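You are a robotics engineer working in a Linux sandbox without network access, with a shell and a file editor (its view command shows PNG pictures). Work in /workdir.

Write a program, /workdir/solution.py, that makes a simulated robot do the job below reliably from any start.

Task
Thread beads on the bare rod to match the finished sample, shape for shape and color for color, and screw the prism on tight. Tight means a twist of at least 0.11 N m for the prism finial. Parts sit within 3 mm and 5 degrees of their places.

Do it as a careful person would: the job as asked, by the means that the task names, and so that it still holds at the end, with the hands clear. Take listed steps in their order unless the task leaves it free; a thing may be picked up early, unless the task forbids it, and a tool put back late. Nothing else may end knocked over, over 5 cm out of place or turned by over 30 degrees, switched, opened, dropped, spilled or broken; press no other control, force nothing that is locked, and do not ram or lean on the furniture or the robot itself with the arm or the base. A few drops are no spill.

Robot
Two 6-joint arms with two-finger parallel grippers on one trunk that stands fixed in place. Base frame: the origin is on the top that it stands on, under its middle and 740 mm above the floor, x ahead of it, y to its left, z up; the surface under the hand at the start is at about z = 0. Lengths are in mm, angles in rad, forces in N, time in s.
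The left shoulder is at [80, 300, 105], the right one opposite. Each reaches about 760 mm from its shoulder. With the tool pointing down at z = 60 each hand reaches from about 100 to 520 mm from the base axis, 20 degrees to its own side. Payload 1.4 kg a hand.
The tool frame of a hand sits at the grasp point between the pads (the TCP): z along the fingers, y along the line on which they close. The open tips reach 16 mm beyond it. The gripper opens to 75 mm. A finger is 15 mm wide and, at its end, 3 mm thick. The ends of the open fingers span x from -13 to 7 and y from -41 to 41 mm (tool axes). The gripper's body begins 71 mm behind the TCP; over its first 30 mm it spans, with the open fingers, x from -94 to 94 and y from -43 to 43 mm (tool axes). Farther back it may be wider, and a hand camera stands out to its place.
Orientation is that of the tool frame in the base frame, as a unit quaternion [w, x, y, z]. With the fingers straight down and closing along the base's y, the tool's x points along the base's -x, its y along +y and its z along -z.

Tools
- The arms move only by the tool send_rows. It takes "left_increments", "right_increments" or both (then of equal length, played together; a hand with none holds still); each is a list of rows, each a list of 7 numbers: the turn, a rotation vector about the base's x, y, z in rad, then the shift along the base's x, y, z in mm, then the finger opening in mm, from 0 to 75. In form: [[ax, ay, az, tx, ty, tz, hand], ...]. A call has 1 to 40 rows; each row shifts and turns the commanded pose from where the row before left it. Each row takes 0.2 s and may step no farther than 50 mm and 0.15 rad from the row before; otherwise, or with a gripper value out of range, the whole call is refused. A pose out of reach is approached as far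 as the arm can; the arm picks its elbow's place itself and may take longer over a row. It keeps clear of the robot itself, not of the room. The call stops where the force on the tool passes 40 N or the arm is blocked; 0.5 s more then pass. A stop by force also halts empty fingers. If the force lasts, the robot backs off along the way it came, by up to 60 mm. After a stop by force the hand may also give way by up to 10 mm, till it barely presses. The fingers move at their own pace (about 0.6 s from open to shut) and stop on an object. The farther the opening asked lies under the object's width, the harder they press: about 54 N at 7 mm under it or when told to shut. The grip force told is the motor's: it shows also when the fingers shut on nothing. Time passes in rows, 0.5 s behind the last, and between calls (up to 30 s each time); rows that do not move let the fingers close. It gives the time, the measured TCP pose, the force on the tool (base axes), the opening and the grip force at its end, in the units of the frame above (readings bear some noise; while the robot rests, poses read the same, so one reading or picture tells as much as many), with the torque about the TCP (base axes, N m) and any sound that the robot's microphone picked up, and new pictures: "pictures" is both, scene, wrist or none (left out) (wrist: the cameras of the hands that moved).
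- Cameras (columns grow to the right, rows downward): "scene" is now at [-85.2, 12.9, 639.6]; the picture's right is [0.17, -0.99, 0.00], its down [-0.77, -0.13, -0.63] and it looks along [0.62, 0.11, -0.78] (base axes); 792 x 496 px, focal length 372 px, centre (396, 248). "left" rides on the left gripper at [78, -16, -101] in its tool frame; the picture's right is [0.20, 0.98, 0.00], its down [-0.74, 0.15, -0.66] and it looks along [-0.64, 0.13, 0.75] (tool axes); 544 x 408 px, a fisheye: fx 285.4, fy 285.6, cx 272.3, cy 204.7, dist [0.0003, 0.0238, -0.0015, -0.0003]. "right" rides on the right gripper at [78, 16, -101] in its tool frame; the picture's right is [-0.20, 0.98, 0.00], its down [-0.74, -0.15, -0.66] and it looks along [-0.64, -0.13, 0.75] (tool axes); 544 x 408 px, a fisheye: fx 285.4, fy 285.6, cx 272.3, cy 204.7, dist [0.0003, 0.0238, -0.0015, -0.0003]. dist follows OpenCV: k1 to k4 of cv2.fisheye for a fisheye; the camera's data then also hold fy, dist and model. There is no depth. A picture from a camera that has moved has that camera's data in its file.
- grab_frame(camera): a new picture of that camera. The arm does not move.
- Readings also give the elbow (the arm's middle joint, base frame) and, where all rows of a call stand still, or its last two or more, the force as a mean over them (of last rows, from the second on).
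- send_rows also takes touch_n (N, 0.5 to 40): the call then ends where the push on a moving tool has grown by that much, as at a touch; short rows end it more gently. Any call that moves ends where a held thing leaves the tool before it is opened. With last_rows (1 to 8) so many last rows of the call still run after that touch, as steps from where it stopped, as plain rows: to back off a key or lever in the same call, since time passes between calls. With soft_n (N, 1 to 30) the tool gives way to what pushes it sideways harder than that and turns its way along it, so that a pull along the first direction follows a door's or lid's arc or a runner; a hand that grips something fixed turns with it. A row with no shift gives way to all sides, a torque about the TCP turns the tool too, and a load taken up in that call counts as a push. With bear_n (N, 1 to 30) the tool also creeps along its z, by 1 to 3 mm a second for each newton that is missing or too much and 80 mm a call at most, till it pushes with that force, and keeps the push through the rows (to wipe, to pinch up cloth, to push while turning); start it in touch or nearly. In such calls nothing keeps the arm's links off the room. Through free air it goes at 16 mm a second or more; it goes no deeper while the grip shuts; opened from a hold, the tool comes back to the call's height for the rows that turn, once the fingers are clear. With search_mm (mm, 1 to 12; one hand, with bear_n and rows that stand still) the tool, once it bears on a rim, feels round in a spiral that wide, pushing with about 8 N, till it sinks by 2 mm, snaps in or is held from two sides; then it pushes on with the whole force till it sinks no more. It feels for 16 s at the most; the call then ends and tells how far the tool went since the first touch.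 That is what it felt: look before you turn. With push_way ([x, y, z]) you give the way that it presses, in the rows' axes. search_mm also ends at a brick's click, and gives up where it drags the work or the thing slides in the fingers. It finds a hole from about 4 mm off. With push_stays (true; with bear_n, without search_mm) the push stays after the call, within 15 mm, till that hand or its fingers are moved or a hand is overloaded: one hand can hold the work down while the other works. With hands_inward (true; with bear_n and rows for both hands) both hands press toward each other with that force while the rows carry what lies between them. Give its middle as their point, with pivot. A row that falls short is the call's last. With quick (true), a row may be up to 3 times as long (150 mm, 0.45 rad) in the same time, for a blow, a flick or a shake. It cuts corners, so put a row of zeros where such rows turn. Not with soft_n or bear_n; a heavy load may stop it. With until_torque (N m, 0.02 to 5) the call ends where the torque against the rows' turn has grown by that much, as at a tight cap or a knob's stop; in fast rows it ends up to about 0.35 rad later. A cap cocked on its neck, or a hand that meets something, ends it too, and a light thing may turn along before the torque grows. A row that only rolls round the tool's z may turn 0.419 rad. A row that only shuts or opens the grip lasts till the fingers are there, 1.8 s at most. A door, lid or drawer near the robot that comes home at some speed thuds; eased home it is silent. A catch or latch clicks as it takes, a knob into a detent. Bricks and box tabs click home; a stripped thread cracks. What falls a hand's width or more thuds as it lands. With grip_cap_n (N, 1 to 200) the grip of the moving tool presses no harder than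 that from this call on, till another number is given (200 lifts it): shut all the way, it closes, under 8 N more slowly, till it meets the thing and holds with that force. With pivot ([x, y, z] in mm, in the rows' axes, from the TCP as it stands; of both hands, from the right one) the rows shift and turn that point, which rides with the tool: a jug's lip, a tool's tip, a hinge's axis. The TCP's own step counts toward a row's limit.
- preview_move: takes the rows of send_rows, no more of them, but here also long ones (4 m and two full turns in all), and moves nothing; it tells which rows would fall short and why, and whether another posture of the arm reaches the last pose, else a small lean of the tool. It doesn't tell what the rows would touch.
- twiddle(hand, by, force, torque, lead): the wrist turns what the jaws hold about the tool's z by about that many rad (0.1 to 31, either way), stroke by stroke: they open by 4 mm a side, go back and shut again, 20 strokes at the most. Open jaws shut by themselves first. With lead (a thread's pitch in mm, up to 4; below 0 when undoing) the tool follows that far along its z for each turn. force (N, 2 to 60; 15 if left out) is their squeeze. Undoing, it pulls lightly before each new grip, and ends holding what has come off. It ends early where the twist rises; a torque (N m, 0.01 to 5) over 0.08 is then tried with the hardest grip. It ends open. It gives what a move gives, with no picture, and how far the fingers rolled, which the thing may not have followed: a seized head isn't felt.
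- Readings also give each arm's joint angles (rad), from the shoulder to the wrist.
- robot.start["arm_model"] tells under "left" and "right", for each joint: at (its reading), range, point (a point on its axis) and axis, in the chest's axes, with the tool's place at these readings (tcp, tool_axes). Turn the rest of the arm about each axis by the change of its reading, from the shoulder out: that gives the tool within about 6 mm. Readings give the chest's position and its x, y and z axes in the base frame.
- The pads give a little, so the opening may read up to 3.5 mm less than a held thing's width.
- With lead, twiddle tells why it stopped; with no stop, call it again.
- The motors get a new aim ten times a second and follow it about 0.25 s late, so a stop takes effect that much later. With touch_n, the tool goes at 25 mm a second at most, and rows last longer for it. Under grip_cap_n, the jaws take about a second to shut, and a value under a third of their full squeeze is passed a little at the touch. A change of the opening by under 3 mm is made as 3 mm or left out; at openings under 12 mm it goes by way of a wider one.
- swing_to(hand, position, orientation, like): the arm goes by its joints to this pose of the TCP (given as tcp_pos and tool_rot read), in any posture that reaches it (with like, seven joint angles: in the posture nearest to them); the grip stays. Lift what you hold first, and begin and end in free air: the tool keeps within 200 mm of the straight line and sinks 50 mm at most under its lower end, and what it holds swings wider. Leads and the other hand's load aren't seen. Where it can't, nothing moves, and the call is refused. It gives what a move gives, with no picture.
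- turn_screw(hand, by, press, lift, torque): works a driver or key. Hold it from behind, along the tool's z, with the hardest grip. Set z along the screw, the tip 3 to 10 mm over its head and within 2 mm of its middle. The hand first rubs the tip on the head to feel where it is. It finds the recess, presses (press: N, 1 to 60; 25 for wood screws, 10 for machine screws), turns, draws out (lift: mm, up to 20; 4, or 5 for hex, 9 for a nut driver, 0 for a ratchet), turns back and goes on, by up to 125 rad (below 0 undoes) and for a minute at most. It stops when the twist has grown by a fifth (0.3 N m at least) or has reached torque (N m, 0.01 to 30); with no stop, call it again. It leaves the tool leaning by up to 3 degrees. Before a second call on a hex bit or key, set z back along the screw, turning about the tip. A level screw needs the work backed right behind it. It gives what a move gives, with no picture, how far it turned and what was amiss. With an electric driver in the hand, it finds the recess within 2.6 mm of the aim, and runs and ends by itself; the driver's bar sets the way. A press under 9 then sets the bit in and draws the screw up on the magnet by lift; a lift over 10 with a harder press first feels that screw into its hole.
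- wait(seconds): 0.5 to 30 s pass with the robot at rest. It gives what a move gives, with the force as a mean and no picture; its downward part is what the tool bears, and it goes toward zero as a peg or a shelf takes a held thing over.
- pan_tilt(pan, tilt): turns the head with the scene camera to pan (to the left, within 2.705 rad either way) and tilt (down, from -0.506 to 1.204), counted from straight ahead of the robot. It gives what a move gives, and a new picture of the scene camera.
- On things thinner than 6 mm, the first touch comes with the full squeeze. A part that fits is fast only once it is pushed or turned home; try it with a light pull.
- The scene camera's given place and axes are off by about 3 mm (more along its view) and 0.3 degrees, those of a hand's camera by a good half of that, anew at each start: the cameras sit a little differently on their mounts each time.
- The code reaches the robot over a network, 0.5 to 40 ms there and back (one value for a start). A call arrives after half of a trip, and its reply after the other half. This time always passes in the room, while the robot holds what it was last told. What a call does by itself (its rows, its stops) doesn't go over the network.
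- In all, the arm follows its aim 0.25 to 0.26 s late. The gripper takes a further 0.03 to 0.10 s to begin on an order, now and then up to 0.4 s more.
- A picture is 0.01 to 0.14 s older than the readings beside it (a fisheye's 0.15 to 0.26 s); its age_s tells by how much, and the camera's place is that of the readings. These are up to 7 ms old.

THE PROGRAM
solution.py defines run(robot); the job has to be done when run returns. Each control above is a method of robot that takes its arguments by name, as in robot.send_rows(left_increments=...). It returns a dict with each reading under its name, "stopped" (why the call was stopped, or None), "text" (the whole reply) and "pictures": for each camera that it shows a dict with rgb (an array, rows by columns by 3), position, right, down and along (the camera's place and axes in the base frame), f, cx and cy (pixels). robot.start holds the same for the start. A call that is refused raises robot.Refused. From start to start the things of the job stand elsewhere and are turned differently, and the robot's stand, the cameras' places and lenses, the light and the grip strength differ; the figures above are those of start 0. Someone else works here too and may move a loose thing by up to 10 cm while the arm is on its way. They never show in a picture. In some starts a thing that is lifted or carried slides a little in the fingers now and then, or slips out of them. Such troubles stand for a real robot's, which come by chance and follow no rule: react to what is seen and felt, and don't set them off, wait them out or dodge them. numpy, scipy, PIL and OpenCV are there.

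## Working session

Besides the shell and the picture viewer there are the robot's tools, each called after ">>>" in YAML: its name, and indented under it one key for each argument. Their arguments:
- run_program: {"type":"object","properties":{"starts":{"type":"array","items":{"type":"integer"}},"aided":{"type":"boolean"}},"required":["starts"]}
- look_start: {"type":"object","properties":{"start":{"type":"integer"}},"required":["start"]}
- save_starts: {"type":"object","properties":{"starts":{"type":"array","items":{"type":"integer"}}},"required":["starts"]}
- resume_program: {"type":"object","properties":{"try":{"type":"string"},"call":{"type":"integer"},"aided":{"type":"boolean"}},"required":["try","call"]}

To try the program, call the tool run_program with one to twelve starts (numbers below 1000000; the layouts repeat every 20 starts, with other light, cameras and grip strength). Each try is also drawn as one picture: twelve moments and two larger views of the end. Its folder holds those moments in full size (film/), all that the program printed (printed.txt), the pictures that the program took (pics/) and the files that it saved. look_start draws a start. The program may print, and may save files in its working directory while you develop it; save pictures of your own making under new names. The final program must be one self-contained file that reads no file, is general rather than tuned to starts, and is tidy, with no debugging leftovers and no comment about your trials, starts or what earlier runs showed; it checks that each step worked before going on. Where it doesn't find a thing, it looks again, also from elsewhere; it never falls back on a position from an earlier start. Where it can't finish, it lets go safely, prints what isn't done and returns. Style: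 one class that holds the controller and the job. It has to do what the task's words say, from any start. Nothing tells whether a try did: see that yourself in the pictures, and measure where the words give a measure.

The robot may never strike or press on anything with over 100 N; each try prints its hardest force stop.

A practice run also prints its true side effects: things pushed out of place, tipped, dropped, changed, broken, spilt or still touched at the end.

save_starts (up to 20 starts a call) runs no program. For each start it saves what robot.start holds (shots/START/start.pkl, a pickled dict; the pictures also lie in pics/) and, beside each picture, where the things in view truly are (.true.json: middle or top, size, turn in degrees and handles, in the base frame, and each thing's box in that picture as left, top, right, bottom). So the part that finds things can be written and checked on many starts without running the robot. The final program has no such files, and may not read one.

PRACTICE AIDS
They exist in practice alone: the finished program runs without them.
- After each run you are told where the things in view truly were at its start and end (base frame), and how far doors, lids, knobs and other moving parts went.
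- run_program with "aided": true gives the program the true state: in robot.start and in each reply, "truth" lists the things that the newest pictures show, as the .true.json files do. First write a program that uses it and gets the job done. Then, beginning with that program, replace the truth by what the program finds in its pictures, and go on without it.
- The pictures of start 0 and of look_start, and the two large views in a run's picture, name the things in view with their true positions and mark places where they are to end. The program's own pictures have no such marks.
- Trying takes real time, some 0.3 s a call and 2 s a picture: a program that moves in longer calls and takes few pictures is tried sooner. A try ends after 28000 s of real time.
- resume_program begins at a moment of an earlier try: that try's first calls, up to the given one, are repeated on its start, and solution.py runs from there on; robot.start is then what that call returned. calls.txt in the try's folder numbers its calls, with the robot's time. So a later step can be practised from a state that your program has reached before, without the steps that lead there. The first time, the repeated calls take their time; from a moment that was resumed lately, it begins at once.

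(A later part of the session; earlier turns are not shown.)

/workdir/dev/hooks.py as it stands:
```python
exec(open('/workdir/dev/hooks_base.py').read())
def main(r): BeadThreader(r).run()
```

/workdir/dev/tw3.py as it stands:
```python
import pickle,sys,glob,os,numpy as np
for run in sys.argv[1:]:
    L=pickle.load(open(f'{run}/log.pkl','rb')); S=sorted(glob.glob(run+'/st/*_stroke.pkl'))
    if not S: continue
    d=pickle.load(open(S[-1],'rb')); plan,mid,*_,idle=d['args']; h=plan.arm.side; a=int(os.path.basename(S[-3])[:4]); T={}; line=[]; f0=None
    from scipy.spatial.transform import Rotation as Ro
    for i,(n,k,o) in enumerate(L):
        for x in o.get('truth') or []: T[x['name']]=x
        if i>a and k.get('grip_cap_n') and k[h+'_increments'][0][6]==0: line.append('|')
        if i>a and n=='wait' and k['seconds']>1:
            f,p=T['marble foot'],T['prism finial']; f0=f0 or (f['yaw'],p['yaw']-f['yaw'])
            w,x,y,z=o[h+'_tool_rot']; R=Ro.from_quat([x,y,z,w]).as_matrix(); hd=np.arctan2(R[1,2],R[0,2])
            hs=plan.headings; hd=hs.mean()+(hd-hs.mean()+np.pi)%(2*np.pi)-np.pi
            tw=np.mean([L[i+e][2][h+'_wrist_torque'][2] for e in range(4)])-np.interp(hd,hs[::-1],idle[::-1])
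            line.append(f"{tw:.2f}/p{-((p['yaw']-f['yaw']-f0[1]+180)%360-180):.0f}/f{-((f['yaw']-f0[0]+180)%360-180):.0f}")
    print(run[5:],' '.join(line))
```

>>> run_program:
  starts: [13000,20018,120,129,130,135,12017,218,123,1002,8014,10019]
  aided: true

```text
start 13000: the program ran to its end; ended at 1525 s after 892 calls; force stops 0; side effects: none; picture: runs/049_start13000/film.png
truly, at the start (base frame, mm): marble foot middle [257.0, 44.0, 132.0], turned -72.0 degrees; flat onyx bead middle [380.0, 85.0, 7.0], turned 124.0 degrees; round amethyst bead middle [120.0, 86.0, 14.0], turned 9.0 degrees; flat moonstone bead middle [227.0, -191.0, 7.0], turned 5.0 degrees; faceted lapis bead middle [334.0, 191.0, 13.0], turned -133.0 degrees; cube amber bead middle [313.0, 325.0, 11.0], turned -66.0 degrees; barrel jade bead middle [412.0, 11.0, 13.0], turned -16.0 degrees; flat moonstone bead middle [362.0, 396.0, 7.0], turned -143.0 degrees; round rose quartz bead middle [305.0, -187.0, 14.0], turned 129.0 degrees; cube lapis bead middle [409.0, 184.0, 11.0], turned 44.0 degrees; faceted amethyst bead middle [474.0, -91.0, 13.0], turned -76.0 degrees; prism finial middle [144.0, 17.0, 17.0], turned -102.0 degrees; square post middle [342.0, -420.0, 14.0], turned 4.0 degrees; medium ring cone middle [262.0, -355.0, 34.0], turned -90.0 degrees; bangle bar middle [422.0, -460.0, 23.0], turned -88.0 degrees; barrel amber bead middle [273.0, 189.0, 13.0], turned -53.0 degrees
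truly, at the end (base frame, mm): marble foot middle [256.0, 43.0, 132.0], turned -73.0 degrees; flat onyx bead middle [256.0, 43.0, 43.0], turned 103.0 degrees; round amethyst bead middle [256.0, 43.0, 64.0], turned -40.0 degrees; flat moonstone bead middle [256.0, 43.0, 172.0], turned 14.0 degrees; faceted lapis bead middle [256.0, 43.0, 105.0], turned -165.0 degrees; cube amber bead middle [256.0, 43.0, 128.0], turned -98.0 degrees; barrel jade bead middle [256.0, 43.0, 152.0], turned 1.0 degrees; flat moonstone bead middle [256.0, 43.0, 85.0], turned 153.0 degrees; round rose quartz bead middle [256.0, 43.0, 193.0], turned 155.0 degrees; cube lapis bead middle [256.0, 43.0, 218.0], turned 13.0 degrees; faceted amethyst bead middle [256.0, 43.0, 241.0], turned -55.0 degrees; prism finial middle [256.0, 43.0, 284.0], turned 156.0 degrees; medium ring cone middle [262.0, -355.0, 34.0], turned -90.0 degrees; square post middle [342.0, -420.0, 14.0], turned 4.0 degrees; short ring cone middle [267.0, -422.0, 26.0], turned -90.0 degrees; bangle bar middle [422.0, -460.0, 23.0], turned -88.0 degrees
The sample, from the bottom: flat black, round violet, flat white, faceted blue, cube amber, barrel green, flat white, round pink, cube blue, faceted violet.
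Done: the beads match the sample and the prism is screwed on tight.

start 20018: the program ran to its end; ended at 1696 s after 1112 calls; force stops 0; side effects: none; picture: runs/049_start20018/film.png
truly, at the start (base frame, mm): marble foot middle [284.0, 7.0, 132.0], turned -63.0 degrees; flat onyx bead middle [303.0, -204.0, 7.0], turned -79.0 degrees; round amethyst bead middle [503.0, 378.0, 14.0], turned 1.0 degrees; flat moonstone bead middle [151.0, 32.0, 7.0], turned 55.0 degrees; cube amber bead middle [191.0, 159.0, 11.0], turned 87.0 degrees; barrel jade bead middle [317.0, 130.0, 13.0], turned 64.0 degrees; flat moonstone bead middle [281.0, 309.0, 7.0], turned 141.0 degrees; round rose quartz bead middle [477.0, -145.0, 14.0], turned -166.0 degrees; cube lapis bead middle [377.0, 358.0, 11.0], turned -175.0 degrees; faceted amethyst bead middle [118.0, -157.0, 13.0], turned 122.0 degrees; prism finial middle [398.0, 78.0, 17.0], turned -96.0 degrees; square post middle [392.0, -370.0, 14.0], turned 4.0 degrees; medium ring cone middle [312.0, -305.0, 34.0], turned -90.0 degrees; barrel amber bead middle [323.0, 239.0, 13.0], turned -53.0 degrees; short ring cone middle [317.0, -372.0, 26.0], turned -90.0 degrees; bangle bar middle [472.0, -410.0, 23.0], turned -88.0 degrees
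truly, at the end (base frame, mm): marble foot middle [284.0, 7.0, 132.0], turned -65.0 degrees; flat onyx bead middle [283.0, 7.0, 43.0], turned -76.0 degrees; round amethyst bead middle [284.0, 7.0, 64.0], turned -70.0 degrees; flat moonstone bead middle [283.0, 7.0, 85.0], turned 31.0 degrees; faceted lapis bead middle [284.0, 6.0, 105.0], turned -164.0 degrees; cube amber bead middle [284.0, 6.0, 128.0], turned 95.0 degrees; barrel jade bead middle [284.0, 7.0, 152.0], turned 52.0 degrees; flat moonstone bead middle [284.0, 7.0, 172.0], turned 151.0 degrees; round rose quartz bead middle [284.0, 7.0, 193.0], turned -133.0 degrees; cube lapis bead middle [284.0, 7.0, 218.0], turned 171.0 degrees; faceted amethyst bead middle [284.0, 7.0, 241.0], turned -163.0 degrees; prism finial middle [284.0, 7.0, 284.0], turned 63.0 degrees; tall ring cone middle [242.0, -410.0, 42.0], turned -90.0 degrees; short ring cone middle [317.0, -372.0, 26.0], turned -90.0 degrees; short ring cone middle [312.0, -440.0, 26.0], turned -90.0 degrees; medium ring cone middle [312.0, -305.0, 34.0], turned -90.0 degrees
The sample, from the bottom: flat black, round violet, flat white, faceted blue, cube amber, barrel green, flat white, round pink, cube blue, faceted violet.
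A setback: the flat white bead does not show in the fingers.
Done: the beads match the sample and the prism is screwed on tight.

start 120: the program ran to its end; ended at 1494 s after 897 calls; force stops 0; side effects: none; picture: runs/049_start120/film.png
truly, at the start (base frame, mm): marble foot middle [257.0, 44.0, 132.0], turned -72.0 degrees; flat onyx bead middle [380.0, 85.0, 7.0], turned 124.0 degrees; round amethyst bead middle [120.0, 86.0, 14.0], turned 9.0 degrees; flat moonstone bead middle [227.0, -191.0, 7.0], turned 5.0 degrees; faceted lapis bead middle [334.0, 191.0, 13.0], turned -133.0 degrees; cube amber bead middle [313.0, 325.0, 11.0], turned -66.0 degrees; barrel jade bead middle [412.0, 11.0, 13.0], turned -16.0 degrees; flat moonstone bead middle [362.0, 396.0, 7.0], turned -143.0 degrees; round rose quartz bead middle [305.0, -187.0, 14.0], turned 129.0 degrees; cube lapis bead middle [409.0, 184.0, 11.0], turned 44.0 degrees; faceted amethyst bead middle [474.0, -91.0, 13.0], turned -76.0 degrees; prism finial middle [144.0, 17.0, 17.0], turned -102.0 degrees; square post middle [342.0, -420.0, 14.0], turned 4.0 degrees; medium ring cone middle [262.0, -355.0, 34.0], turned -90.0 degrees; bangle bar middle [422.0, -460.0, 23.0], turned -88.0 degrees; barrel amber bead middle [273.0, 189.0, 13.0], turned -53.0 degrees
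truly, at the end (base frame, mm): marble foot middle [256.0, 44.0, 132.0], turned -73.0 degrees; flat onyx bead middle [256.0, 44.0, 43.0], turned 104.0 degrees; round amethyst bead middle [256.0, 44.0, 64.0], turned -37.0 degrees; flat moonstone bead middle [256.0, 44.0, 85.0], turned 24.0 degrees; faceted lapis bead middle [256.0, 44.0, 105.0], turned -166.0 degrees; cube amber bead middle [256.0, 44.0, 128.0], turned -95.0 degrees; barrel jade bead middle [256.0, 44.0, 152.0], turned 7.0 degrees; flat moonstone bead middle [257.0, 44.0, 172.0], turned 145.0 degrees; round rose quartz bead middle [256.0, 44.0, 193.0], turned 127.0 degrees; cube lapis bead middle [256.0, 44.0, 218.0], turned 18.0 degrees; faceted amethyst bead middle [257.0, 44.0, 241.0], turned -55.0 degrees; prism finial middle [256.0, 44.0, 284.0], turned 172.0 degrees; medium ring cone middle [262.0, -355.0, 34.0], turned -90.0 degrees; square post middle [342.0, -420.0, 14.0], turned 4.0 degrees; short ring cone middle [267.0, -422.0, 26.0], turned -90.0 degrees; bangle bar middle [422.0, -460.0, 23.0], turned -88.0 degrees
The sample, from the bottom: flat black, round violet, flat white, faceted blue, cube amber, barrel green, flat white, round pink, cube blue, faceted violet.
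Done: the beads match the sample and the prism is screwed on tight.

start 129: the program ran to its end; ended at 1595 s after 984 calls; force stops 0; side effects: stone bead was pushed out of place; picture: runs/049_start129/film.png
truly, at the start (base frame, mm): marble foot middle [330.0, 19.0, 132.0], turned 82.0 degrees; flat onyx bead middle [499.0, -142.0, 7.0], turned -41.0 degrees; round amethyst bead middle [213.0, 200.0, 14.0], turned 158.0 degrees; flat moonstone bead middle [197.0, -240.0, 7.0], turned -54.0 degrees; faceted lapis bead middle [258.0, -83.0, 13.0], turned -124.0 degrees; cube amber bead middle [124.0, 177.0, 11.0], turned 121.0 degrees; barrel jade bead middle [208.0, 0.0, 13.0], turned 102.0 degrees; flat moonstone bead middle [354.0, 133.0, 7.0], turned 0.0 degrees; round rose quartz bead middle [265.0, -225.0, 14.0], turned 50.0 degrees; cube lapis bead middle [204.0, 82.0, 11.0], turned -68.0 degrees; faceted amethyst bead middle [52.0, -94.0, 13.0], turned -63.0 degrees; prism finial middle [134.0, 51.0, 17.0], turned -102.0 degrees; medium ring cone middle [262.0, -405.0, 34.0], turned -90.0 degrees; square post middle [342.0, -470.0, 14.0], turned 4.0 degrees; round jade bead middle [354.0, -118.0, 14.0], turned -154.0 degrees; barrel amber bead middle [273.0, 139.0, 13.0], turned -53.0 degrees
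truly, at the end (base frame, mm): marble foot middle [324.0, 17.0, 132.0], turned 76.0 degrees; flat onyx bead middle [324.0, 17.0, 43.0], turned -24.0 degrees; round amethyst bead middle [324.0, 17.0, 64.0], turned 135.0 degrees; flat moonstone bead middle [324.0, 17.0, 172.0], turned -40.0 degrees; faceted lapis bead middle [324.0, 17.0, 105.0], turned -172.0 degrees; cube amber bead middle [324.0, 17.0, 128.0], turned 83.0 degrees; barrel jade bead middle [324.0, 17.0, 152.0], turned 107.0 degrees; flat moonstone bead middle [324.0, 17.0, 85.0], turned -27.0 degrees; round rose quartz bead middle [324.0, 17.0, 193.0], turned 69.0 degrees; cube lapis bead middle [325.0, 17.0, 218.0], turned -9.0 degrees; faceted amethyst bead middle [324.0, 16.0, 241.0], turned 58.0 degrees; prism finial middle [324.0, 17.0, 284.0], turned 134.0 degrees; medium ring cone middle [262.0, -405.0, 34.0], turned -90.0 degrees; square post middle [342.0, -470.0, 14.0], turned 4.0 degrees; short ring cone middle [267.0, -472.0, 26.0], turned -90.0 degrees; bangle bar middle [422.0, -510.0, 23.0], turned -88.0 degrees
The sample, from the bottom: flat black, round violet, flat white, faceted blue, cube amber, barrel green, flat white, round pink, cube blue, faceted violet.
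A setback: the left arm found no free way.
Done: the beads match the sample and the prism is screwed on tight.

start 130: the program ran to its end; ended at 1629 s after 1005 calls; force stops 0; side effects: none; picture: runs/049_start130/film.png
truly, at the start (base frame, mm): marble foot middle [323.0, 370.0, 132.0], turned -25.0 degrees; flat onyx bead middle [154.0, -254.0, 7.0], turned -44.0 degrees; round amethyst bead middle [282.0, -109.0, 14.0], turned -164.0 degrees; flat moonstone bead middle [479.0, -122.0, 7.0], turned -12.0 degrees; faceted lapis bead middle [203.0, 179.0, 13.0], turned 92.0 degrees; cube amber bead middle [187.0, 93.0, 11.0], turned 107.0 degrees; barrel jade bead middle [151.0, -62.0, 13.0], turned -30.0 degrees; flat moonstone bead middle [61.0, 155.0, 7.0], turned 158.0 degrees; round rose quartz bead middle [497.0, -30.0, 14.0], turned 78.0 degrees; cube lapis bead middle [354.0, 144.0, 11.0], turned -3.0 degrees; faceted amethyst bead middle [205.0, -90.0, 13.0], turned -3.0 degrees; prism finial middle [245.0, -1.0, 17.0], turned -53.0 degrees; square post middle [342.0, -420.0, 14.0], turned 4.0 degrees; medium ring cone middle [262.0, -355.0, 34.0], turned -90.0 degrees; bangle bar middle [422.0, -460.0, 23.0], turned -88.0 degrees; barrel amber bead middle [273.0, 189.0, 13.0], turned -53.0 degrees
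truly, at the end (base frame, mm): marble foot middle [323.0, 370.0, 132.0], turned -26.0 degrees; flat onyx bead middle [323.0, 370.0, 43.0], turned 102.0 degrees; round amethyst bead middle [322.0, 371.0, 64.0], turned -39.0 degrees; flat moonstone bead middle [323.0, 370.0, 85.0], turned 63.0 degrees; faceted lapis bead middle [323.0, 370.0, 105.0], turned 77.0 degrees; cube amber bead middle [322.0, 370.0, 128.0], turned -124.0 degrees; barrel jade bead middle [322.0, 370.0, 152.0], turned 53.0 degrees; flat moonstone bead middle [322.0, 370.0, 172.0], turned -3.0 degrees; round rose quartz bead middle [323.0, 371.0, 193.0], turned 122.0 degrees; cube lapis bead middle [323.0, 371.0, 218.0], turned 56.0 degrees; faceted amethyst bead middle [323.0, 370.0, 241.0], turned 75.0 degrees; prism finial middle [323.0, 370.0, 284.0], turned -158.0 degrees; medium ring cone middle [262.0, -355.0, 34.0], turned -90.0 degrees; square post middle [342.0, -420.0, 14.0], turned 4.0 degrees; short ring cone middle [267.0, -422.0, 26.0], turned -90.0 degrees; bangle bar middle [422.0, -460.0, 23.0], turned -88.0 degrees
The sample, from the bottom: flat black, round violet, flat white, faceted blue, cube amber, barrel green, flat white, round pink, cube blue, faceted violet.
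A setback: the round violet bead left the fingers.
Done: the beads match the sample and the prism is screwed on tight.

start 135: the program ran to its end; ended at 1600 s after 936 calls; force stops 0; side effects: none; picture: runs/049_start135/film.png
truly, at the start (base frame, mm): marble foot middle [332.0, 10.0, 132.0], turned -90.0 degrees; flat onyx bead middle [291.0, -91.0, 7.0], turned -110.0 degrees; round amethyst bead middle [426.0, 256.0, 14.0], turned 152.0 degrees; flat moonstone bead middle [314.0, -186.0, 7.0], turned 91.0 degrees; faceted lapis bead middle [267.0, 143.0, 13.0], turned -61.0 degrees; cube amber bead middle [224.0, -100.0, 11.0], turned 139.0 degrees; barrel jade bead middle [521.0, -157.0, 13.0], turned -96.0 degrees; flat moonstone bead middle [458.0, 111.0, 7.0], turned 43.0 degrees; round rose quartz bead middle [131.0, -85.0, 14.0], turned -21.0 degrees; cube lapis bead middle [269.0, 279.0, 11.0], turned -121.0 degrees; faceted amethyst bead middle [484.0, -17.0, 13.0], turned 87.0 degrees; prism finial middle [158.0, 92.0, 17.0], turned -17.0 degrees; medium ring cone middle [312.0, -405.0, 34.0], turned -90.0 degrees; barrel amber bead middle [323.0, 139.0, 13.0], turned -53.0 degrees; square post middle [392.0, -470.0, 14.0], turned 4.0 degrees; round jade bead middle [404.0, -118.0, 14.0], turned -154.0 degrees
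truly, at the end (base frame, mm): marble foot middle [334.0, 11.0, 132.0], turned -93.0 degrees; flat onyx bead middle [335.0, 11.0, 43.0], turned -113.0 degrees; round amethyst bead middle [334.0, 12.0, 64.0], turned 126.0 degrees; flat moonstone bead middle [334.0, 12.0, 172.0], turned 109.0 degrees; faceted lapis bead middle [334.0, 12.0, 105.0], turned -26.0 degrees; cube amber bead middle [334.0, 12.0, 128.0], turned 169.0 degrees; barrel jade bead middle [334.0, 12.0, 152.0], turned -69.0 degrees; flat moonstone bead middle [334.0, 11.0, 85.0], turned 46.0 degrees; round rose quartz bead middle [334.0, 12.0, 193.0], turned 20.0 degrees; cube lapis bead middle [334.0, 12.0, 218.0], turned -95.0 degrees; faceted amethyst bead middle [334.0, 12.0, 241.0], turned 107.0 degrees; prism finial middle [334.0, 11.0, 284.0], turned 130.0 degrees; medium ring cone middle [312.0, -405.0, 34.0], turned -90.0 degrees; medium ring cone middle [242.0, -440.0, 34.0], turned -90.0 degrees; short ring cone middle [317.0, -472.0, 26.0], turned -90.0 degrees; tall ring cone middle [242.0, -510.0, 42.0], turned -90.0 degrees
The sample, from the bottom: flat black, round violet, flat white, faceted blue, cube amber, barrel green, flat white, round pink, cube blue, faceted violet.
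A setback: the round pink bead left the fingers.
Done: the beads match the sample and the prism is screwed on tight.

start 12017: the program ran to its end; ended at 1613 s after 1015 calls; force stops 0; side effects: none; picture: runs/049_start12017/film.png
truly, at the start (base frame, mm): marble foot middle [468.0, -30.0, 132.0], turned 111.0 degrees; flat onyx bead middle [274.0, -222.0, 7.0], turned -179.0 degrees; round amethyst bead middle [272.0, -150.0, 14.0], turned -115.0 degrees; flat moonstone bead middle [185.0, -209.0, 7.0], turned 34.0 degrees; faceted lapis bead middle [183.0, -62.0, 13.0], turned 75.0 degrees; cube amber bead middle [143.0, 24.0, 11.0], turned 10.0 degrees; barrel jade bead middle [241.0, 61.0, 13.0], turned -31.0 degrees; flat moonstone bead middle [337.0, -99.0, 7.0], turned 163.0 degrees; round rose quartz bead middle [263.0, -312.0, 14.0], turned -4.0 degrees; cube lapis bead middle [389.0, 134.0, 11.0], turned -102.0 degrees; faceted amethyst bead middle [382.0, -283.0, 13.0], turned -94.0 degrees; prism finial middle [335.0, -14.0, 17.0], turned 38.0 degrees; round jade bead middle [404.0, -168.0, 14.0], turned -154.0 degrees; medium ring cone middle [312.0, -455.0, 34.0], turned -90.0 degrees; barrel amber bead middle [323.0, 89.0, 13.0], turned -53.0 degrees; square post middle [392.0, -520.0, 14.0], turned 4.0 degrees
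truly, at the end (base frame, mm): marble foot middle [467.0, -30.0, 132.0], turned 110.0 degrees; flat onyx bead middle [467.0, -30.0, 43.0], turned -108.0 degrees; round amethyst bead middle [466.0, -30.0, 64.0], turned -70.0 degrees; flat moonstone bead middle [466.0, -30.0, 172.0], turned 97.0 degrees; faceted lapis bead middle [466.0, -29.0, 105.0], turned 54.0 degrees; cube amber bead middle [466.0, -30.0, 128.0], turned -13.0 degrees; barrel jade bead middle [466.0, -30.0, 152.0], turned -61.0 degrees; flat moonstone bead middle [466.0, -30.0, 85.0], turned 173.0 degrees; round rose quartz bead middle [467.0, -30.0, 193.0], turned -33.0 degrees; cube lapis bead middle [466.0, -30.0, 218.0], turned -105.0 degrees; faceted amethyst bead middle [467.0, -30.0, 241.0], turned -36.0 degrees; prism finial middle [467.0, -30.0, 284.0], turned 71.0 degrees; medium ring cone middle [312.0, -455.0, 34.0], turned -90.0 degrees; medium ring cone middle [242.0, -490.0, 34.0], turned -90.0 degrees
The sample, from the bottom: flat black, round violet, flat white, faceted blue, cube amber, barrel green, flat white, round pink, cube blue, faceted violet.
Done: the beads match the sample and the prism is screwed on tight.

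start 218: the program ran to its end; ended at 858 s after 476 calls; force stops 0; side effects: ring cone was pushed out of place; picture: runs/049_start218/film.png
truly, at the start (base frame, mm): marble foot middle [284.0, 7.0, 132.0], turned -63.0 degrees; flat onyx bead middle [303.0, -204.0, 7.0], turned -79.0 degrees; round amethyst bead middle [503.0, 378.0, 14.0], turned 1.0 degrees; flat moonstone bead middle [151.0, 32.0, 7.0], turned 55.0 degrees; cube amber bead middle [191.0, 159.0, 11.0], turned 87.0 degrees; barrel jade bead middle [317.0, 130.0, 13.0], turned 64.0 degrees; flat moonstone bead middle [281.0, 309.0, 7.0], turned 141.0 degrees; round rose quartz bead middle [477.0, -145.0, 14.0], turned -166.0 degrees; cube lapis bead middle [377.0, 358.0, 11.0], turned -175.0 degrees; faceted amethyst bead middle [118.0, -157.0, 13.0], turned 122.0 degrees; prism finial middle [398.0, 78.0, 17.0], turned -96.0 degrees; square post middle [392.0, -370.0, 14.0], turned 4.0 degrees; medium ring cone middle [312.0, -305.0, 34.0], turned -90.0 degrees; barrel amber bead middle [323.0, 239.0, 13.0], turned -53.0 degrees; short ring cone middle [317.0, -372.0, 26.0], turned -90.0 degrees; bangle bar middle [472.0, -410.0, 23.0], turned -88.0 degrees
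truly, at the end (base frame, mm): marble foot middle [284.0, 7.0, 132.0], turned -63.0 degrees; flat onyx bead middle [285.0, 7.0, 43.0], turned -74.0 degrees; round amethyst bead middle [284.0, 7.0, 64.0], turned -77.0 degrees; flat moonstone bead middle [284.0, 7.0, 85.0], turned 31.0 degrees; faceted lapis bead middle [317.0, -470.0, 15.0], turned 110.0 degrees; cube amber bead middle [191.0, 159.0, 11.0], turned 87.0 degrees; barrel jade bead middle [317.0, 130.0, 13.0], turned 64.0 degrees; flat moonstone bead middle [281.0, 309.0, 7.0], turned 141.0 degrees; round rose quartz bead middle [477.0, -145.0, 14.0], turned -166.0 degrees; cube lapis bead middle [377.0, 358.0, 11.0], turned -175.0 degrees; faceted amethyst bead middle [118.0, -157.0, 13.0], turned 122.0 degrees; prism finial middle [398.0, 78.0, 17.0], turned -96.0 degrees; short ring cone middle [317.0, -372.0, 26.0], turned -90.0 degrees; tall ring cone middle [242.0, -410.0, 42.0], turned -90.0 degrees; short ring cone middle [313.0, -438.0, 26.0], turned -87.0 degrees; medium ring cone middle [255.0, -360.0, 34.0], turned -34.0 degrees
The sample, from the bottom: flat black, round violet, flat white, faceted blue, cube amber, barrel green, flat white, round pink, cube blue, faceted violet.
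A setback: the faceted blue bead left the fingers.
A setback: the faceted blue bead left the fingers.
A setback: no hand can get at the faceted blue bead.
A setback: no hand can get at the faceted blue bead.
A setback: no hand can get at the faceted blue bead.
A setback: no hand can get at the faceted blue bead.
A setback: no hand can get at the faceted blue bead.
A setback: no hand can get at the faceted blue bead.
A setback: no hand can get at the faceted blue bead.
A setback: no hand can get at the faceted blue bead.
A setback: no hand can get at the faceted blue bead.
A setback: no hand can get at the faceted blue bead.
A setback: no hand can get at the faceted blue bead.
A setback: no hand can get at the faceted blue bead.
Stopped, because no hand can get at the faceted blue bead. Not done: the faceted blue bead, the cube amber bead, the barrel green bead, the flat white bead, the round pink bead, the cube blue bead, the faceted violet bead, the prism.

start 123: the program ran to its end; ended at 1634 s after 1002 calls; force stops 0; side effects: none; picture: runs/049_start123/film.png
truly, at the start (base frame, mm): marble foot middle [148.0, -76.0, 132.0], turned -122.0 degrees; flat onyx bead middle [297.0, -125.0, 7.0], turned -151.0 degrees; round amethyst bead middle [400.0, -21.0, 14.0], turned -104.0 degrees; flat moonstone bead middle [336.0, -192.0, 7.0], turned 161.0 degrees; faceted lapis bead middle [283.0, -52.0, 13.0], turned -147.0 degrees; cube amber bead middle [214.0, 136.0, 11.0], turned 67.0 degrees; barrel jade bead middle [215.0, -225.0, 13.0], turned -120.0 degrees; flat moonstone bead middle [358.0, 108.0, 7.0], turned 10.0 degrees; round rose quartz bead middle [318.0, -439.0, 14.0], turned -131.0 degrees; cube lapis bead middle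 [147.0, 166.0, 11.0], turned -18.0 degrees; faceted amethyst bead middle [361.0, -117.0, 13.0], turned 29.0 degrees; prism finial middle [307.0, -310.0, 17.0], turned 31.0 degrees; round jade bead middle [404.0, -218.0, 14.0], turned -154.0 degrees; finished sample middle [487.0, 93.0, 158.0], turned -70.0 degrees; medium ring cone middle [312.0, -505.0, 34.0], turned -90.0 degrees; supply carton middle [657.0, 340.0, 40.0], turned -86.0 degrees
truly, at the end (base frame, mm): marble foot middle [148.0, -73.0, 132.0], turned -125.0 degrees; flat onyx bead middle [148.0, -74.0, 43.0], turned -132.0 degrees; round amethyst bead middle [149.0, -73.0, 64.0], turned -137.0 degrees; flat moonstone bead middle [149.0, -73.0, 172.0], turned 175.0 degrees; faceted lapis bead middle [149.0, -74.0, 105.0], turned -127.0 degrees; cube amber bead middle [148.0, -73.0, 128.0], turned -11.0 degrees; barrel jade bead middle [148.0, -73.0, 152.0], turned -39.0 degrees; flat moonstone bead middle [149.0, -73.0, 85.0], turned -7.0 degrees; round rose quartz bead middle [148.0, -73.0, 193.0], turned 35.0 degrees; cube lapis bead middle [148.0, -73.0, 218.0], turned 15.0 degrees; faceted amethyst bead middle [148.0, -73.0, 241.0], turned -44.0 degrees; prism finial middle [148.0, -73.0, 284.0], turned 156.0 degrees; medium ring cone middle [312.0, -505.0, 34.0], turned -90.0 degrees; medium ring cone middle [242.0, -540.0, 34.0], turned -90.0 degrees
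The sample, from the bottom: flat black, round violet, flat white, faceted blue, cube amber, barrel green, flat white, round pink, cube blue, faceted violet.
A setback: the flat black bead left the fingers.
Done: the beads match the sample and the prism is screwed on tight.

start 1002: the program ran to its end; ended at 1559 s after 950 calls; force stops 0; side effects: none; picture: runs/049_start1002/film.png
truly, at the start (base frame, mm): marble foot middle [345.0, -16.0, 132.0], turned -90.0 degrees; flat onyx bead middle [201.0, -186.0, 7.0], turned 83.0 degrees; round amethyst bead middle [145.0, 108.0, 14.0], turned -71.0 degrees; flat moonstone bead middle [273.0, -118.0, 7.0], turned 79.0 degrees; faceted lapis bead middle [253.0, 123.0, 13.0], turned 8.0 degrees; cube amber bead middle [260.0, 323.0, 11.0], turned -97.0 degrees; barrel jade bead middle [534.0, 6.0, 13.0], turned 109.0 degrees; flat moonstone bead middle [267.0, 258.0, 7.0], turned 131.0 degrees; round rose quartz bead middle [378.0, -203.0, 14.0], turned -142.0 degrees; cube lapis bead middle [166.0, 193.0, 11.0], turned -87.0 degrees; faceted amethyst bead middle [441.0, 19.0, 13.0], turned 33.0 degrees; prism finial middle [108.0, 6.0, 17.0], turned -160.0 degrees; finished sample middle [526.0, 208.0, 158.0], turned -60.0 degrees; medium ring cone middle [312.0, -405.0, 34.0], turned -90.0 degrees; barrel amber bead middle [323.0, 139.0, 13.0], turned -53.0 degrees; square post middle [392.0, -470.0, 14.0], turned 4.0 degrees
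truly, at the end (base frame, mm): marble foot middle [345.0, -16.0, 132.0], turned -91.0 degrees; flat onyx bead middle [345.0, -16.0, 43.0], turned 113.0 degrees; round amethyst bead middle [345.0, -16.0, 64.0], turned -126.0 degrees; flat moonstone bead middle [346.0, -16.0, 85.0], turned 22.0 degrees; faceted lapis bead middle [345.0, -16.0, 105.0], turned -29.0 degrees; cube amber bead middle [345.0, -16.0, 128.0], turned -89.0 degrees; barrel jade bead middle [345.0, -16.0, 152.0], turned 119.0 degrees; flat moonstone bead middle [345.0, -16.0, 172.0], turned 109.0 degrees; round rose quartz bead middle [346.0, -16.0, 193.0], turned -137.0 degrees; cube lapis bead middle [345.0, -16.0, 218.0], turned -96.0 degrees; faceted amethyst bead middle [346.0, -16.0, 241.0], turned -28.0 degrees; prism finial middle [345.0, -16.0, 284.0], turned 57.0 degrees
The sample, from the bottom: flat black, round violet, flat white, faceted blue, cube amber, barrel green, flat white, round pink, cube blue, faceted violet.
Done: the beads match the sample and the prism is screwed on tight.

start 8014: the program ran to its end; ended at 1570 s after 956 calls; force stops 0; side effects: none; picture: runs/049_start8014/film.png
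truly, at the start (base frame, mm): marble foot middle [303.0, 72.0, 132.0], turned 122.0 degrees; flat onyx bead middle [481.0, 15.0, 7.0], turned -59.0 degrees; round amethyst bead middle [441.0, -155.0, 14.0], turned -127.0 degrees; flat moonstone bead middle [159.0, -247.0, 7.0], turned 18.0 degrees; faceted lapis bead middle [249.0, -92.0, 13.0], turned 156.0 degrees; cube amber bead middle [89.0, 148.0, 11.0], turned -34.0 degrees; barrel jade bead middle [119.0, -38.0, 13.0], turned 38.0 degrees; flat moonstone bead middle [500.0, 90.0, 7.0], turned 141.0 degrees; round rose quartz bead middle [219.0, 211.0, 14.0], turned 167.0 degrees; cube lapis bead middle [372.0, 187.0, 11.0], turned 80.0 degrees; faceted amethyst bead middle [344.0, -178.0, 13.0], turned -140.0 degrees; prism finial middle [97.0, 73.0, 17.0], turned 80.0 degrees; finished sample middle [517.0, 238.0, 158.0], turned -86.0 degrees; square post middle [342.0, -420.0, 14.0], turned 4.0 degrees; medium ring cone middle [262.0, -355.0, 34.0], turned -90.0 degrees; bangle bar middle [422.0, -460.0, 23.0], turned -88.0 degrees
truly, at the end (base frame, mm): marble foot middle [296.0, 74.0, 132.0], turned 115.0 degrees; flat onyx bead middle [296.0, 74.0, 43.0], turned -63.0 degrees; round amethyst bead middle [296.0, 74.0, 64.0], turned -108.0 degrees; flat moonstone bead middle [296.0, 74.0, 172.0], turned 88.0 degrees; faceted lapis bead middle [296.0, 75.0, 105.0], turned 116.0 degrees; cube amber bead middle [296.0, 74.0, 128.0], turned -85.0 degrees; barrel jade bead middle [295.0, 74.0, 152.0], turned 111.0 degrees; flat moonstone bead middle [295.0, 74.0, 85.0], turned 141.0 degrees; round rose quartz bead middle [295.0, 74.0, 193.0], turned -178.0 degrees; cube lapis bead middle [295.0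, 74.0, 218.0], turned 79.0 degrees; faceted amethyst bead middle [296.0, 75.0, 241.0], turned -120.0 degrees; prism finial middle [296.0, 74.0, 284.0], turned 75.0 degrees; square post middle [342.0, -420.0, 14.0], turned 4.0 degrees; medium ring cone middle [262.0, -355.0, 34.0], turned -90.0 degrees; short ring cone middle [267.0, -422.0, 26.0], turned -90.0 degrees; bangle bar middle [422.0, -460.0, 23.0], turned -88.0 degrees
The sample, from the bottom: flat black, round violet, flat white, faceted blue, cube amber, barrel green, flat white, round pink, cube blue, faceted violet.
Done: the beads match the sample and the prism is screwed on tight.

start 10019: the program ran to its end; ended at 1673 s after 981 calls; force stops 0; side effects: none; picture: runs/049_start10019/film.png
truly, at the start (base frame, mm): marble foot middle [305.0, -22.0, 132.0], turned -90.0 degrees; flat onyx bead middle [233.0, 159.0, 7.0], turned -170.0 degrees; round amethyst bead middle [334.0, 293.0, 14.0], turned -25.0 degrees; flat moonstone bead middle [133.0, -175.0, 7.0], turned 123.0 degrees; faceted lapis bead middle [503.0, -104.0, 13.0], turned -28.0 degrees; cube amber bead middle [184.0, -35.0, 11.0], turned -178.0 degrees; barrel jade bead middle [194.0, -88.0, 13.0], turned -117.0 degrees; flat moonstone bead middle [403.0, 15.0, 7.0], turned 130.0 degrees; round rose quartz bead middle [261.0, -187.0, 14.0], turned -158.0 degrees; cube lapis bead middle [148.0, 225.0, 11.0], turned 130.0 degrees; faceted amethyst bead middle [283.0, -278.0, 13.0], turned 43.0 degrees; prism finial middle [197.0, 58.0, 17.0], turned 175.0 degrees; finished sample middle [500.0, 183.0, 158.0], turned -113.0 degrees; medium ring cone middle [312.0, -405.0, 34.0], turned -90.0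 degrees; barrel amber bead middle [323.0, 139.0, 13.0], turned -53.0 degrees; square post middle [392.0, -470.0, 14.0], turned 4.0 degrees
truly, at the end (base frame, mm): marble foot middle [302.0, -25.0, 132.0], turned -95.0 degrees; flat onyx bead middle [302.0, -25.0, 43.0], turned -174.0 degrees; round amethyst bead middle [302.0, -24.0, 64.0], turned -21.0 degrees; flat moonstone bead middle [302.0, -24.0, 172.0], turned 149.0 degrees; faceted lapis bead middle [302.0, -24.0, 105.0], turned -24.0 degrees; cube amber bead middle [302.0, -25.0, 128.0], turned 167.0 degrees; barrel jade bead middle [302.0, -25.0, 152.0], turned -116.0 degrees; flat moonstone bead middle [302.0, -24.0, 85.0], turned 54.0 degrees; round rose quartz bead middle [302.0, -24.0, 193.0], turned -136.0 degrees; cube lapis bead middle [302.0, -25.0, 218.0], turned 178.0 degrees; faceted amethyst bead middle [302.0, -25.0, 241.0], turned 54.0 degrees; prism finial middle [302.0, -25.0, 284.0], turned 137.0 degrees; medium ring cone middle [312.0, -405.0, 34.0], turned -90.0 degrees; medium ring cone middle [242.0, -440.0, 34.0], turned -90.0 degrees; short ring cone middle [317.0, -472.0, 26.0], turned -90.0 degrees; square post middle [392.0, -470.0, 14.0], turned 4.0 degrees
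The sample, from the bottom: flat black, round violet, flat white, faceted blue, cube amber, barrel green, flat white, round pink, cube blue, faceted violet.
Done: the beads match the sample and the prism is screwed on tight.
```

```bash
cd /workdir && cp final_v2.py solution.py; python3 dev/tw3.py runs/049_* | cut -c1-200; for r in runs/049_*; do grep -H -e '!!' -e TEXT -e HOLD $r/out.txt | grep -v -e 'stops so far' -e 'left the' -e thud | sed 's/runs.049_//; s/.out.txt//' | cut -c1-170 | head -5; done
```

```text
049_start10019 | | 0.10/p-0/f-0 0.12/p6/f-0 0.06/p7/f-0 0.12/p12/f-0 0.16/p18/f1 0.19/p23/f2 0.17/p28/f3 0.20/p33/f5
049_start1002 | | 0.10/p-0/f-0 0.19/p7/f-0 0.20/p14/f-0 0.20/p20/f-0
049_start120 | 0.01/p-0/f-0 0.02/p25/f-0 | 0.15/p51/f-0 0.23/p57/f-0 0.30/p64/f-0
049_start12017 | | 0.16/p-0/f-0 0.20/p7/f-0 0.20/p13/f1
049_start123 0.04/p-0/f-0 | 0.06/p99/f-0 0.04/p114/f-0 | 0.13/p141/f-0 0.17/p148/f-0 0.21/p153/f1 0.09/p158/f1 0.24/p159/f1 0.26/p164/f2
049_start129 | | 0.04/p-0/f-0 0.22/p26/f1 0.19/p31/f3 0.23/p34/f6
049_start130 | | 0.14/p-0/f-0 0.15/p6/f-0 0.16/p10/f-0 0.18/p13/f1 0.08/p14/f1 0.20/p15/f1
049_start13000 | | 0.12/p-0/f-0 0.17/p7/f-0 0.24/p14/f-0 0.21/p21/f-0
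049_start135 | | 0.06/p-0/f-0 0.20/p27/f-0 0.24/p30/f3 0.25/p37/f3
049_start20018 | -0.02/p-0/f-0 | 0.17/p53/f-0 0.21/p60/f-0 0.24/p66/f1
049_start8014 | | 0.03/p-0/f-0 0.20/p22/f3 0.23/p27/f5 0.23/p31/f7
start10019:[673] HOLD left 60 [-18.7  32.8  15.2] [ 3.8 -7.  -6. ] off [ -5.3   7.7 -10.7] [-0.3, 0.0, 22.6]
start1002:[652] HOLD right 60 [-20.  -33.3  15. ] [ 4.3  6.9 -5.8] off [ 1.2 -4.1 -9.1] [-0.2, -0.3, 21.1]
start120:[590] HOLD left 60 [17.6 28.7 14.8] [-4.2 -7.1 -5.6] off [-3.6  2.7 -3.8] [0.4, -1.2, 23.0]
start12017:[702] HOLD left 60 [-17.5  41.8  15.4] [ 3.7 -7.  -6.2] off [ -5.3   4.7 -13.6] [0.8, 0.0, 23.5]
start123:[665] HOLD right 60 [ 23.1 -33.9  15.1] [-3.8  7.1 -5.9] off [-1.  -2.9 -3.9] [-0.4, 0.3, 23.8]
start129:  [675] TEXT ["left hand out of reach, approached as far as the arm can: row 20 (row 20: the arm would meet the robot's body; short by 10.0 mm and 0.035 rad)"]
start129:  [676] TEXT ["left hand out of reach, approached as far as the arm can: row 1 (row 1: the arm would meet the robot's body; short by 36.0 mm and 0.122 rad)"]
start129:  [677] TEXT ["left hand out of reach, approached as far as the arm can: row 2 (row 2: the arm would meet the robot's body; short by 4.0 mm and 0.0 rad)"]
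start129:  [678] TEXT ["left hand out of reach, approached as far as the arm can: row 1 (row 1: the arm would meet the robot's body; short by 4.0 mm and 0.0 rad)"]
start129:  [679] TEXT ["left hand out of reach, approached as far as the arm can: row 1 (row 1: the arm would meet the robot's body; short by 5.0 mm and 0.0 rad)"]
start130:  [688] TEXT ['stopped in row 20 (right hand): the arm was blocked (hand on something outside); the commanded pose is now the measured one']
start130:[695] HOLD right 44 [  8.8 -50.8  14.3] [-0.3  8.5 -5.2] off [  1.6  -4.4 -10.9] [-0.3, 0.0, 19.2]
start13000:[598] HOLD left 60 [-5.9 38.8 15.1] [-0.2 -8.1 -5.9] off [-8.1  4.5 -8.4] [-0.7, -1.2, 24.0]
start135:[621] HOLD right 60 [-18.4 -35.6  15.1] [ 3.3  7.3 -5.9] off [  0.1  -4.6 -12.6] [0.1, 0.1, 22.0]
start20018:  [539] !! measure_load: the flat white bead does not show in the fingers
start20018:[807] HOLD left 60 [-16.   37.   15.1] [ 2.4 -7.7 -5.9] off [-2.2  4.9 -9.6] [-1.1, 0.6, 22.6]
start218:  [409] !! push_out: no hand can get at the faceted blue bead
start218:  [415] !! push_out: no hand can get at the faceted blue bead
start218:  [421] !! push_out: no hand can get at the faceted blue bead
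start218:  [427] !! push_out: no hand can get at the faceted blue bead
start218:  [433] !! push_out: no hand can get at the faceted blue bead
start8014:  [331] !! measure_load: the cube amber bead does not show in the fingers
start8014:[661] HOLD left 60 [-13.5  39.1  15.5] [ 2.4 -7.4 -6.3] off [-4.8  5.6 -9.8] [-0.8, -0.9, 22.2]
```

```bash
cd /workdir && ls && md5sum solution.py final_v2.py && diff <(cat src_bak42/f_*.py) <(cat src/f_*.py); diff <(cat src_bak42/g_*.py) <(cat src/g_*.py)
```

```text
__pycache__
dev
final_v1.py
final_v2.py
pics
runs
shots
solution.py
src
src_bak30
src_bak32
src_bak35
src_bak39
src_bak40
src_bak42
start0
tmp
030f35e8f462ecc48bf9a897060ed7de  solution.py
030f35e8f462ecc48bf9a897060ed7de  final_v2.py
11c11
< ENTERING_FORCE, HOLDING_FORCE = 3, 20
---
> ENTERING_FORCE, HOLDING_FORCES = 3, (26, 21, 17)
12a13
> SLIDING_DRAG, MOST_DRAG = 7, 14
466,467c466,471
<     def bear_down(self, arm, q, forces):
<         self.send(arm, [pressing(arm, q, -force * UP) for force in forces])
---
>     def pressure(self, arm):
>         return max(0, self.reply[arm.side + "_force"][2])
> 
>     def bear_down(self, arm, q, force):
>         """Eases the hand's downward push to this force, and tells whether that went freely."""
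>         return self.send(arm, [pressing(arm, q, -push * UP) for push in np.linspace(self.pressure(arm), force, 20)])
470,474c474,486
<         """Presses on the foot, which would otherwise turn along before the prism is tight."""
<         self.hover_over(hold)
<         self.bear_down(hold.arm, solve(hold.arm, hold.p, hold.R), np.linspace(0, HOLDING_FORCE, 16))
<         if norm(hold.arm.p - hold.p + 7 * UP) > 18:
<             raise RuntimeError("the fingertips did not come to rest on the foot")
---
>         """Presses on the foot, which would otherwise turn along, as firmly as the arm will."""
>         arm = hold.arm
>         for force in HOLDING_FORCES:
>             self.hover_over(hold)
>             if self.bear_down(arm, solve(arm, hold.p, hold.R), force) and norm(arm.p - hold.p + 10 * UP) < 20:
>                 return
>             self.release_foot(hold)
>         raise RuntimeError("the fingertips did not come to rest on the foot")
> 
>     def release_foot(self, hold):
>         self.bear_down(hold.arm, hold.arm.q, 0)
>         if norm(hold.arm.p - hold.p) < 0.75 * LIFT:
>             self.glide(hold.arm, *raised(hold.p, hold.R, LIFT), 10)
484,486c496,499
<     def tight(self):
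<         """Whether the lasting twist has reached its aim, or has been over what is needed again and again."""
<         return np.mean(self.twists[-2:]) > AIMED_TWIST or sum(twist > TIGHT_TWIST for twist in self.twists[-8:]) >= 5
---
>     def tight(self, drag):
>         """Whether the twist has often been over what is needed; fewer times do if it is high or drags the held foot."""
>         times = sum(twist > TIGHT_TWIST for twist in self.twists[-8:])
>         return times >= (2 if drag > SLIDING_DRAG else 3 if np.mean(self.twists[-2:]) > AIMED_TWIST else 5)
499,500c512,513
<     def stroke(self, plan, middles, idle):
<         """Grips the prism, turns it in small steps while feeling its twist, and lets go."""
---
>     def stroke(self, plan, middles, shift, idle):
>         """Grips the prism and turns it in steps while feeling its twist; tells whether it got tight."""
506c519
<         while done < last and not self.tight():
---
>         while done < last:
509c522
<             self.circle(arm, way[:, :3], way[:, 3], plan.lean)
---
>             self.circle(arm, way[:, :3] + shift, way[:, 3], plan.lean)
514c527,534
<         self.grip(arm, 70)
---
>             drag = norm((arm.p - pose_on_prism(way[-1, :3], way[-1, 3], plan.lean)[0]) * LEVEL)
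>             if self.pressure(self.other(arm)) < HOLDING_FORCES[-1] / 2:
>                 raise RuntimeError("the fingertips no longer press on the foot")
>             if self.tight(drag):
>                 return True
>             if drag > MOST_DRAG:
>                 raise RuntimeError("the foot slides under the fingertips")
>         return False
531c551
<             middles = np.vander(headings, 3) @ np.polyfit(headings, middles, 2)
---
>             middles, shift = np.vander(headings, 3) @ np.polyfit(headings, middles, 2), np.zeros(3)
533,537c553,556
<                 self.circle(arm, middles[::-1], headings[::-1], lean)
<                 middles += self.sight_prism(arm, middles[0]) - middles[0]
<                 self.settle(arm, *pose_on_prism(middles[0], headings[0], lean), 1.2, 3)
<                 self.stroke(plan, middles, idle)
<                 if self.tight():
---
>                 self.circle(arm, middles[::-1] + shift, headings[::-1], lean)
>                 shift = self.sight_prism(arm, middles[0] + shift) - middles[0]
>                 self.settle(arm, *pose_on_prism(middles[0] + shift, headings[0], lean), 1.2, 3)
>                 if self.stroke(plan, middles, shift, idle):
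538a558
>                 self.grip(arm, 70)
560,562c580
<             if norm(hold.arm.p - hold.p) < LIFT / 2:
<                 self.bear_down(hold.arm, hold.arm.q, np.linspace(HOLDING_FORCE, 0, 12))
<                 self.glide(hold.arm, *raised(hold.p, hold.R, LIFT), 10)
---
>             self.release_foot(hold)
```

```bash
cd /workdir && grep -v 'stops so far' runs/049_start129/out.txt | tail -40; tail -25 runs/049_start129/calls.txt
```

```text
[788]   settle [-0.2  0.9  0.4]
[797]   nut [330.9  19.5 288.2] m 0.71
[799]   settle [-0.6  0.6 -0.4]
[808]   nut [330.7  19.7 288. ] m 0.71
[808]   settle [ 0.1 -0.  -1.5]
[817]   nut [330.8  19.9 287.3] m 0.71
[817]   settle [ 0.4 -0.2 -0.8]
[826]   nut [330.9  19.5 287.4] m 0.71
[829]   settle [-0.3  0.1  0.3]
[838]   nut [330.8  19.4 287.1] m 0.7
[840]   settle [-0.4 -0.  -1.6]
[849]   nut [330.9  19.4 287.1] m 0.72
[849]   settle [-0.3  0.7 -1.4]
[858]   nut [331.   19.6 286.7] m 0.72
[858]   settle [-0.   0.5 -1.1]
[867]   nut [331.   19.  286.6] m 0.62
[870]   settle [-0.4  0.6  0.6]
[879]   nut [331.1  18.7 286.1] m 0.72
[879]   settle [-0.6  0.2  0.6]
[888]   nut [331.1  18.6 285.9] m 0.61
[888]   settle [-0.4 -0.1  1. ]
[897]   nut [331.3  18.3 285.6] m 0.68
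[897]   settle [-0.1  1.   0.1]
[906]   nut [331.   18.6 285.6] m 0.72
[906]   settle [-0.5 -0.3  0.9]
[915]   nut [331.1  19.3 285.1] m 0.73
[915]   settle [-0.7 -0.3  1.4]
[924]   nut [331.4  19.1 284.9] m 0.76
[924]   settle [-0.6  0.7  1.1]
[933]   nut [331.2  19.5 284.7] m 0.75
[935]   settle [-0.1  0.2 -1.9]
[944]   nut [331.1  19.3 284.6] m 0.73
[947]   settle [-0.9  0.5 -1.2]
[956]   nut [331.1  19.5 284.4] m 0.74
[956]   settle [-0.7  0.1 -1.6]
[962]   twist 0.042 83
[967]   twist 0.225 55
[972]   twist 0.205 48
[977]   twist 0.242 42
calls 984 real 3584 cpu 111
960 1546.9 s wait
961 1547.9 s wait
962 1548.9 s wait
963 1551.7 s send_rows
964 1554.7 s wait
965 1555.7 s wait
966 1556.8 s wait
967 1557.8 s wait
968 1559.7 s send_rows
969 1562.8 s wait
970 1563.8 s wait
971 1564.8 s wait
972 1565.8 s wait
973 1567.6 s send_rows
974 1570.6 s wait
975 1571.6 s wait
976 1572.7 s wait
977 1573.7 s wait
978 1574.8 s send_rows
979 1576.8 s send_rows
980 1579.1 s send_rows
981 1583.6 s send_rows
982 1587.0 s send_rows
983 1591.6 s send_rows
984 1594.9 s send_rows
```

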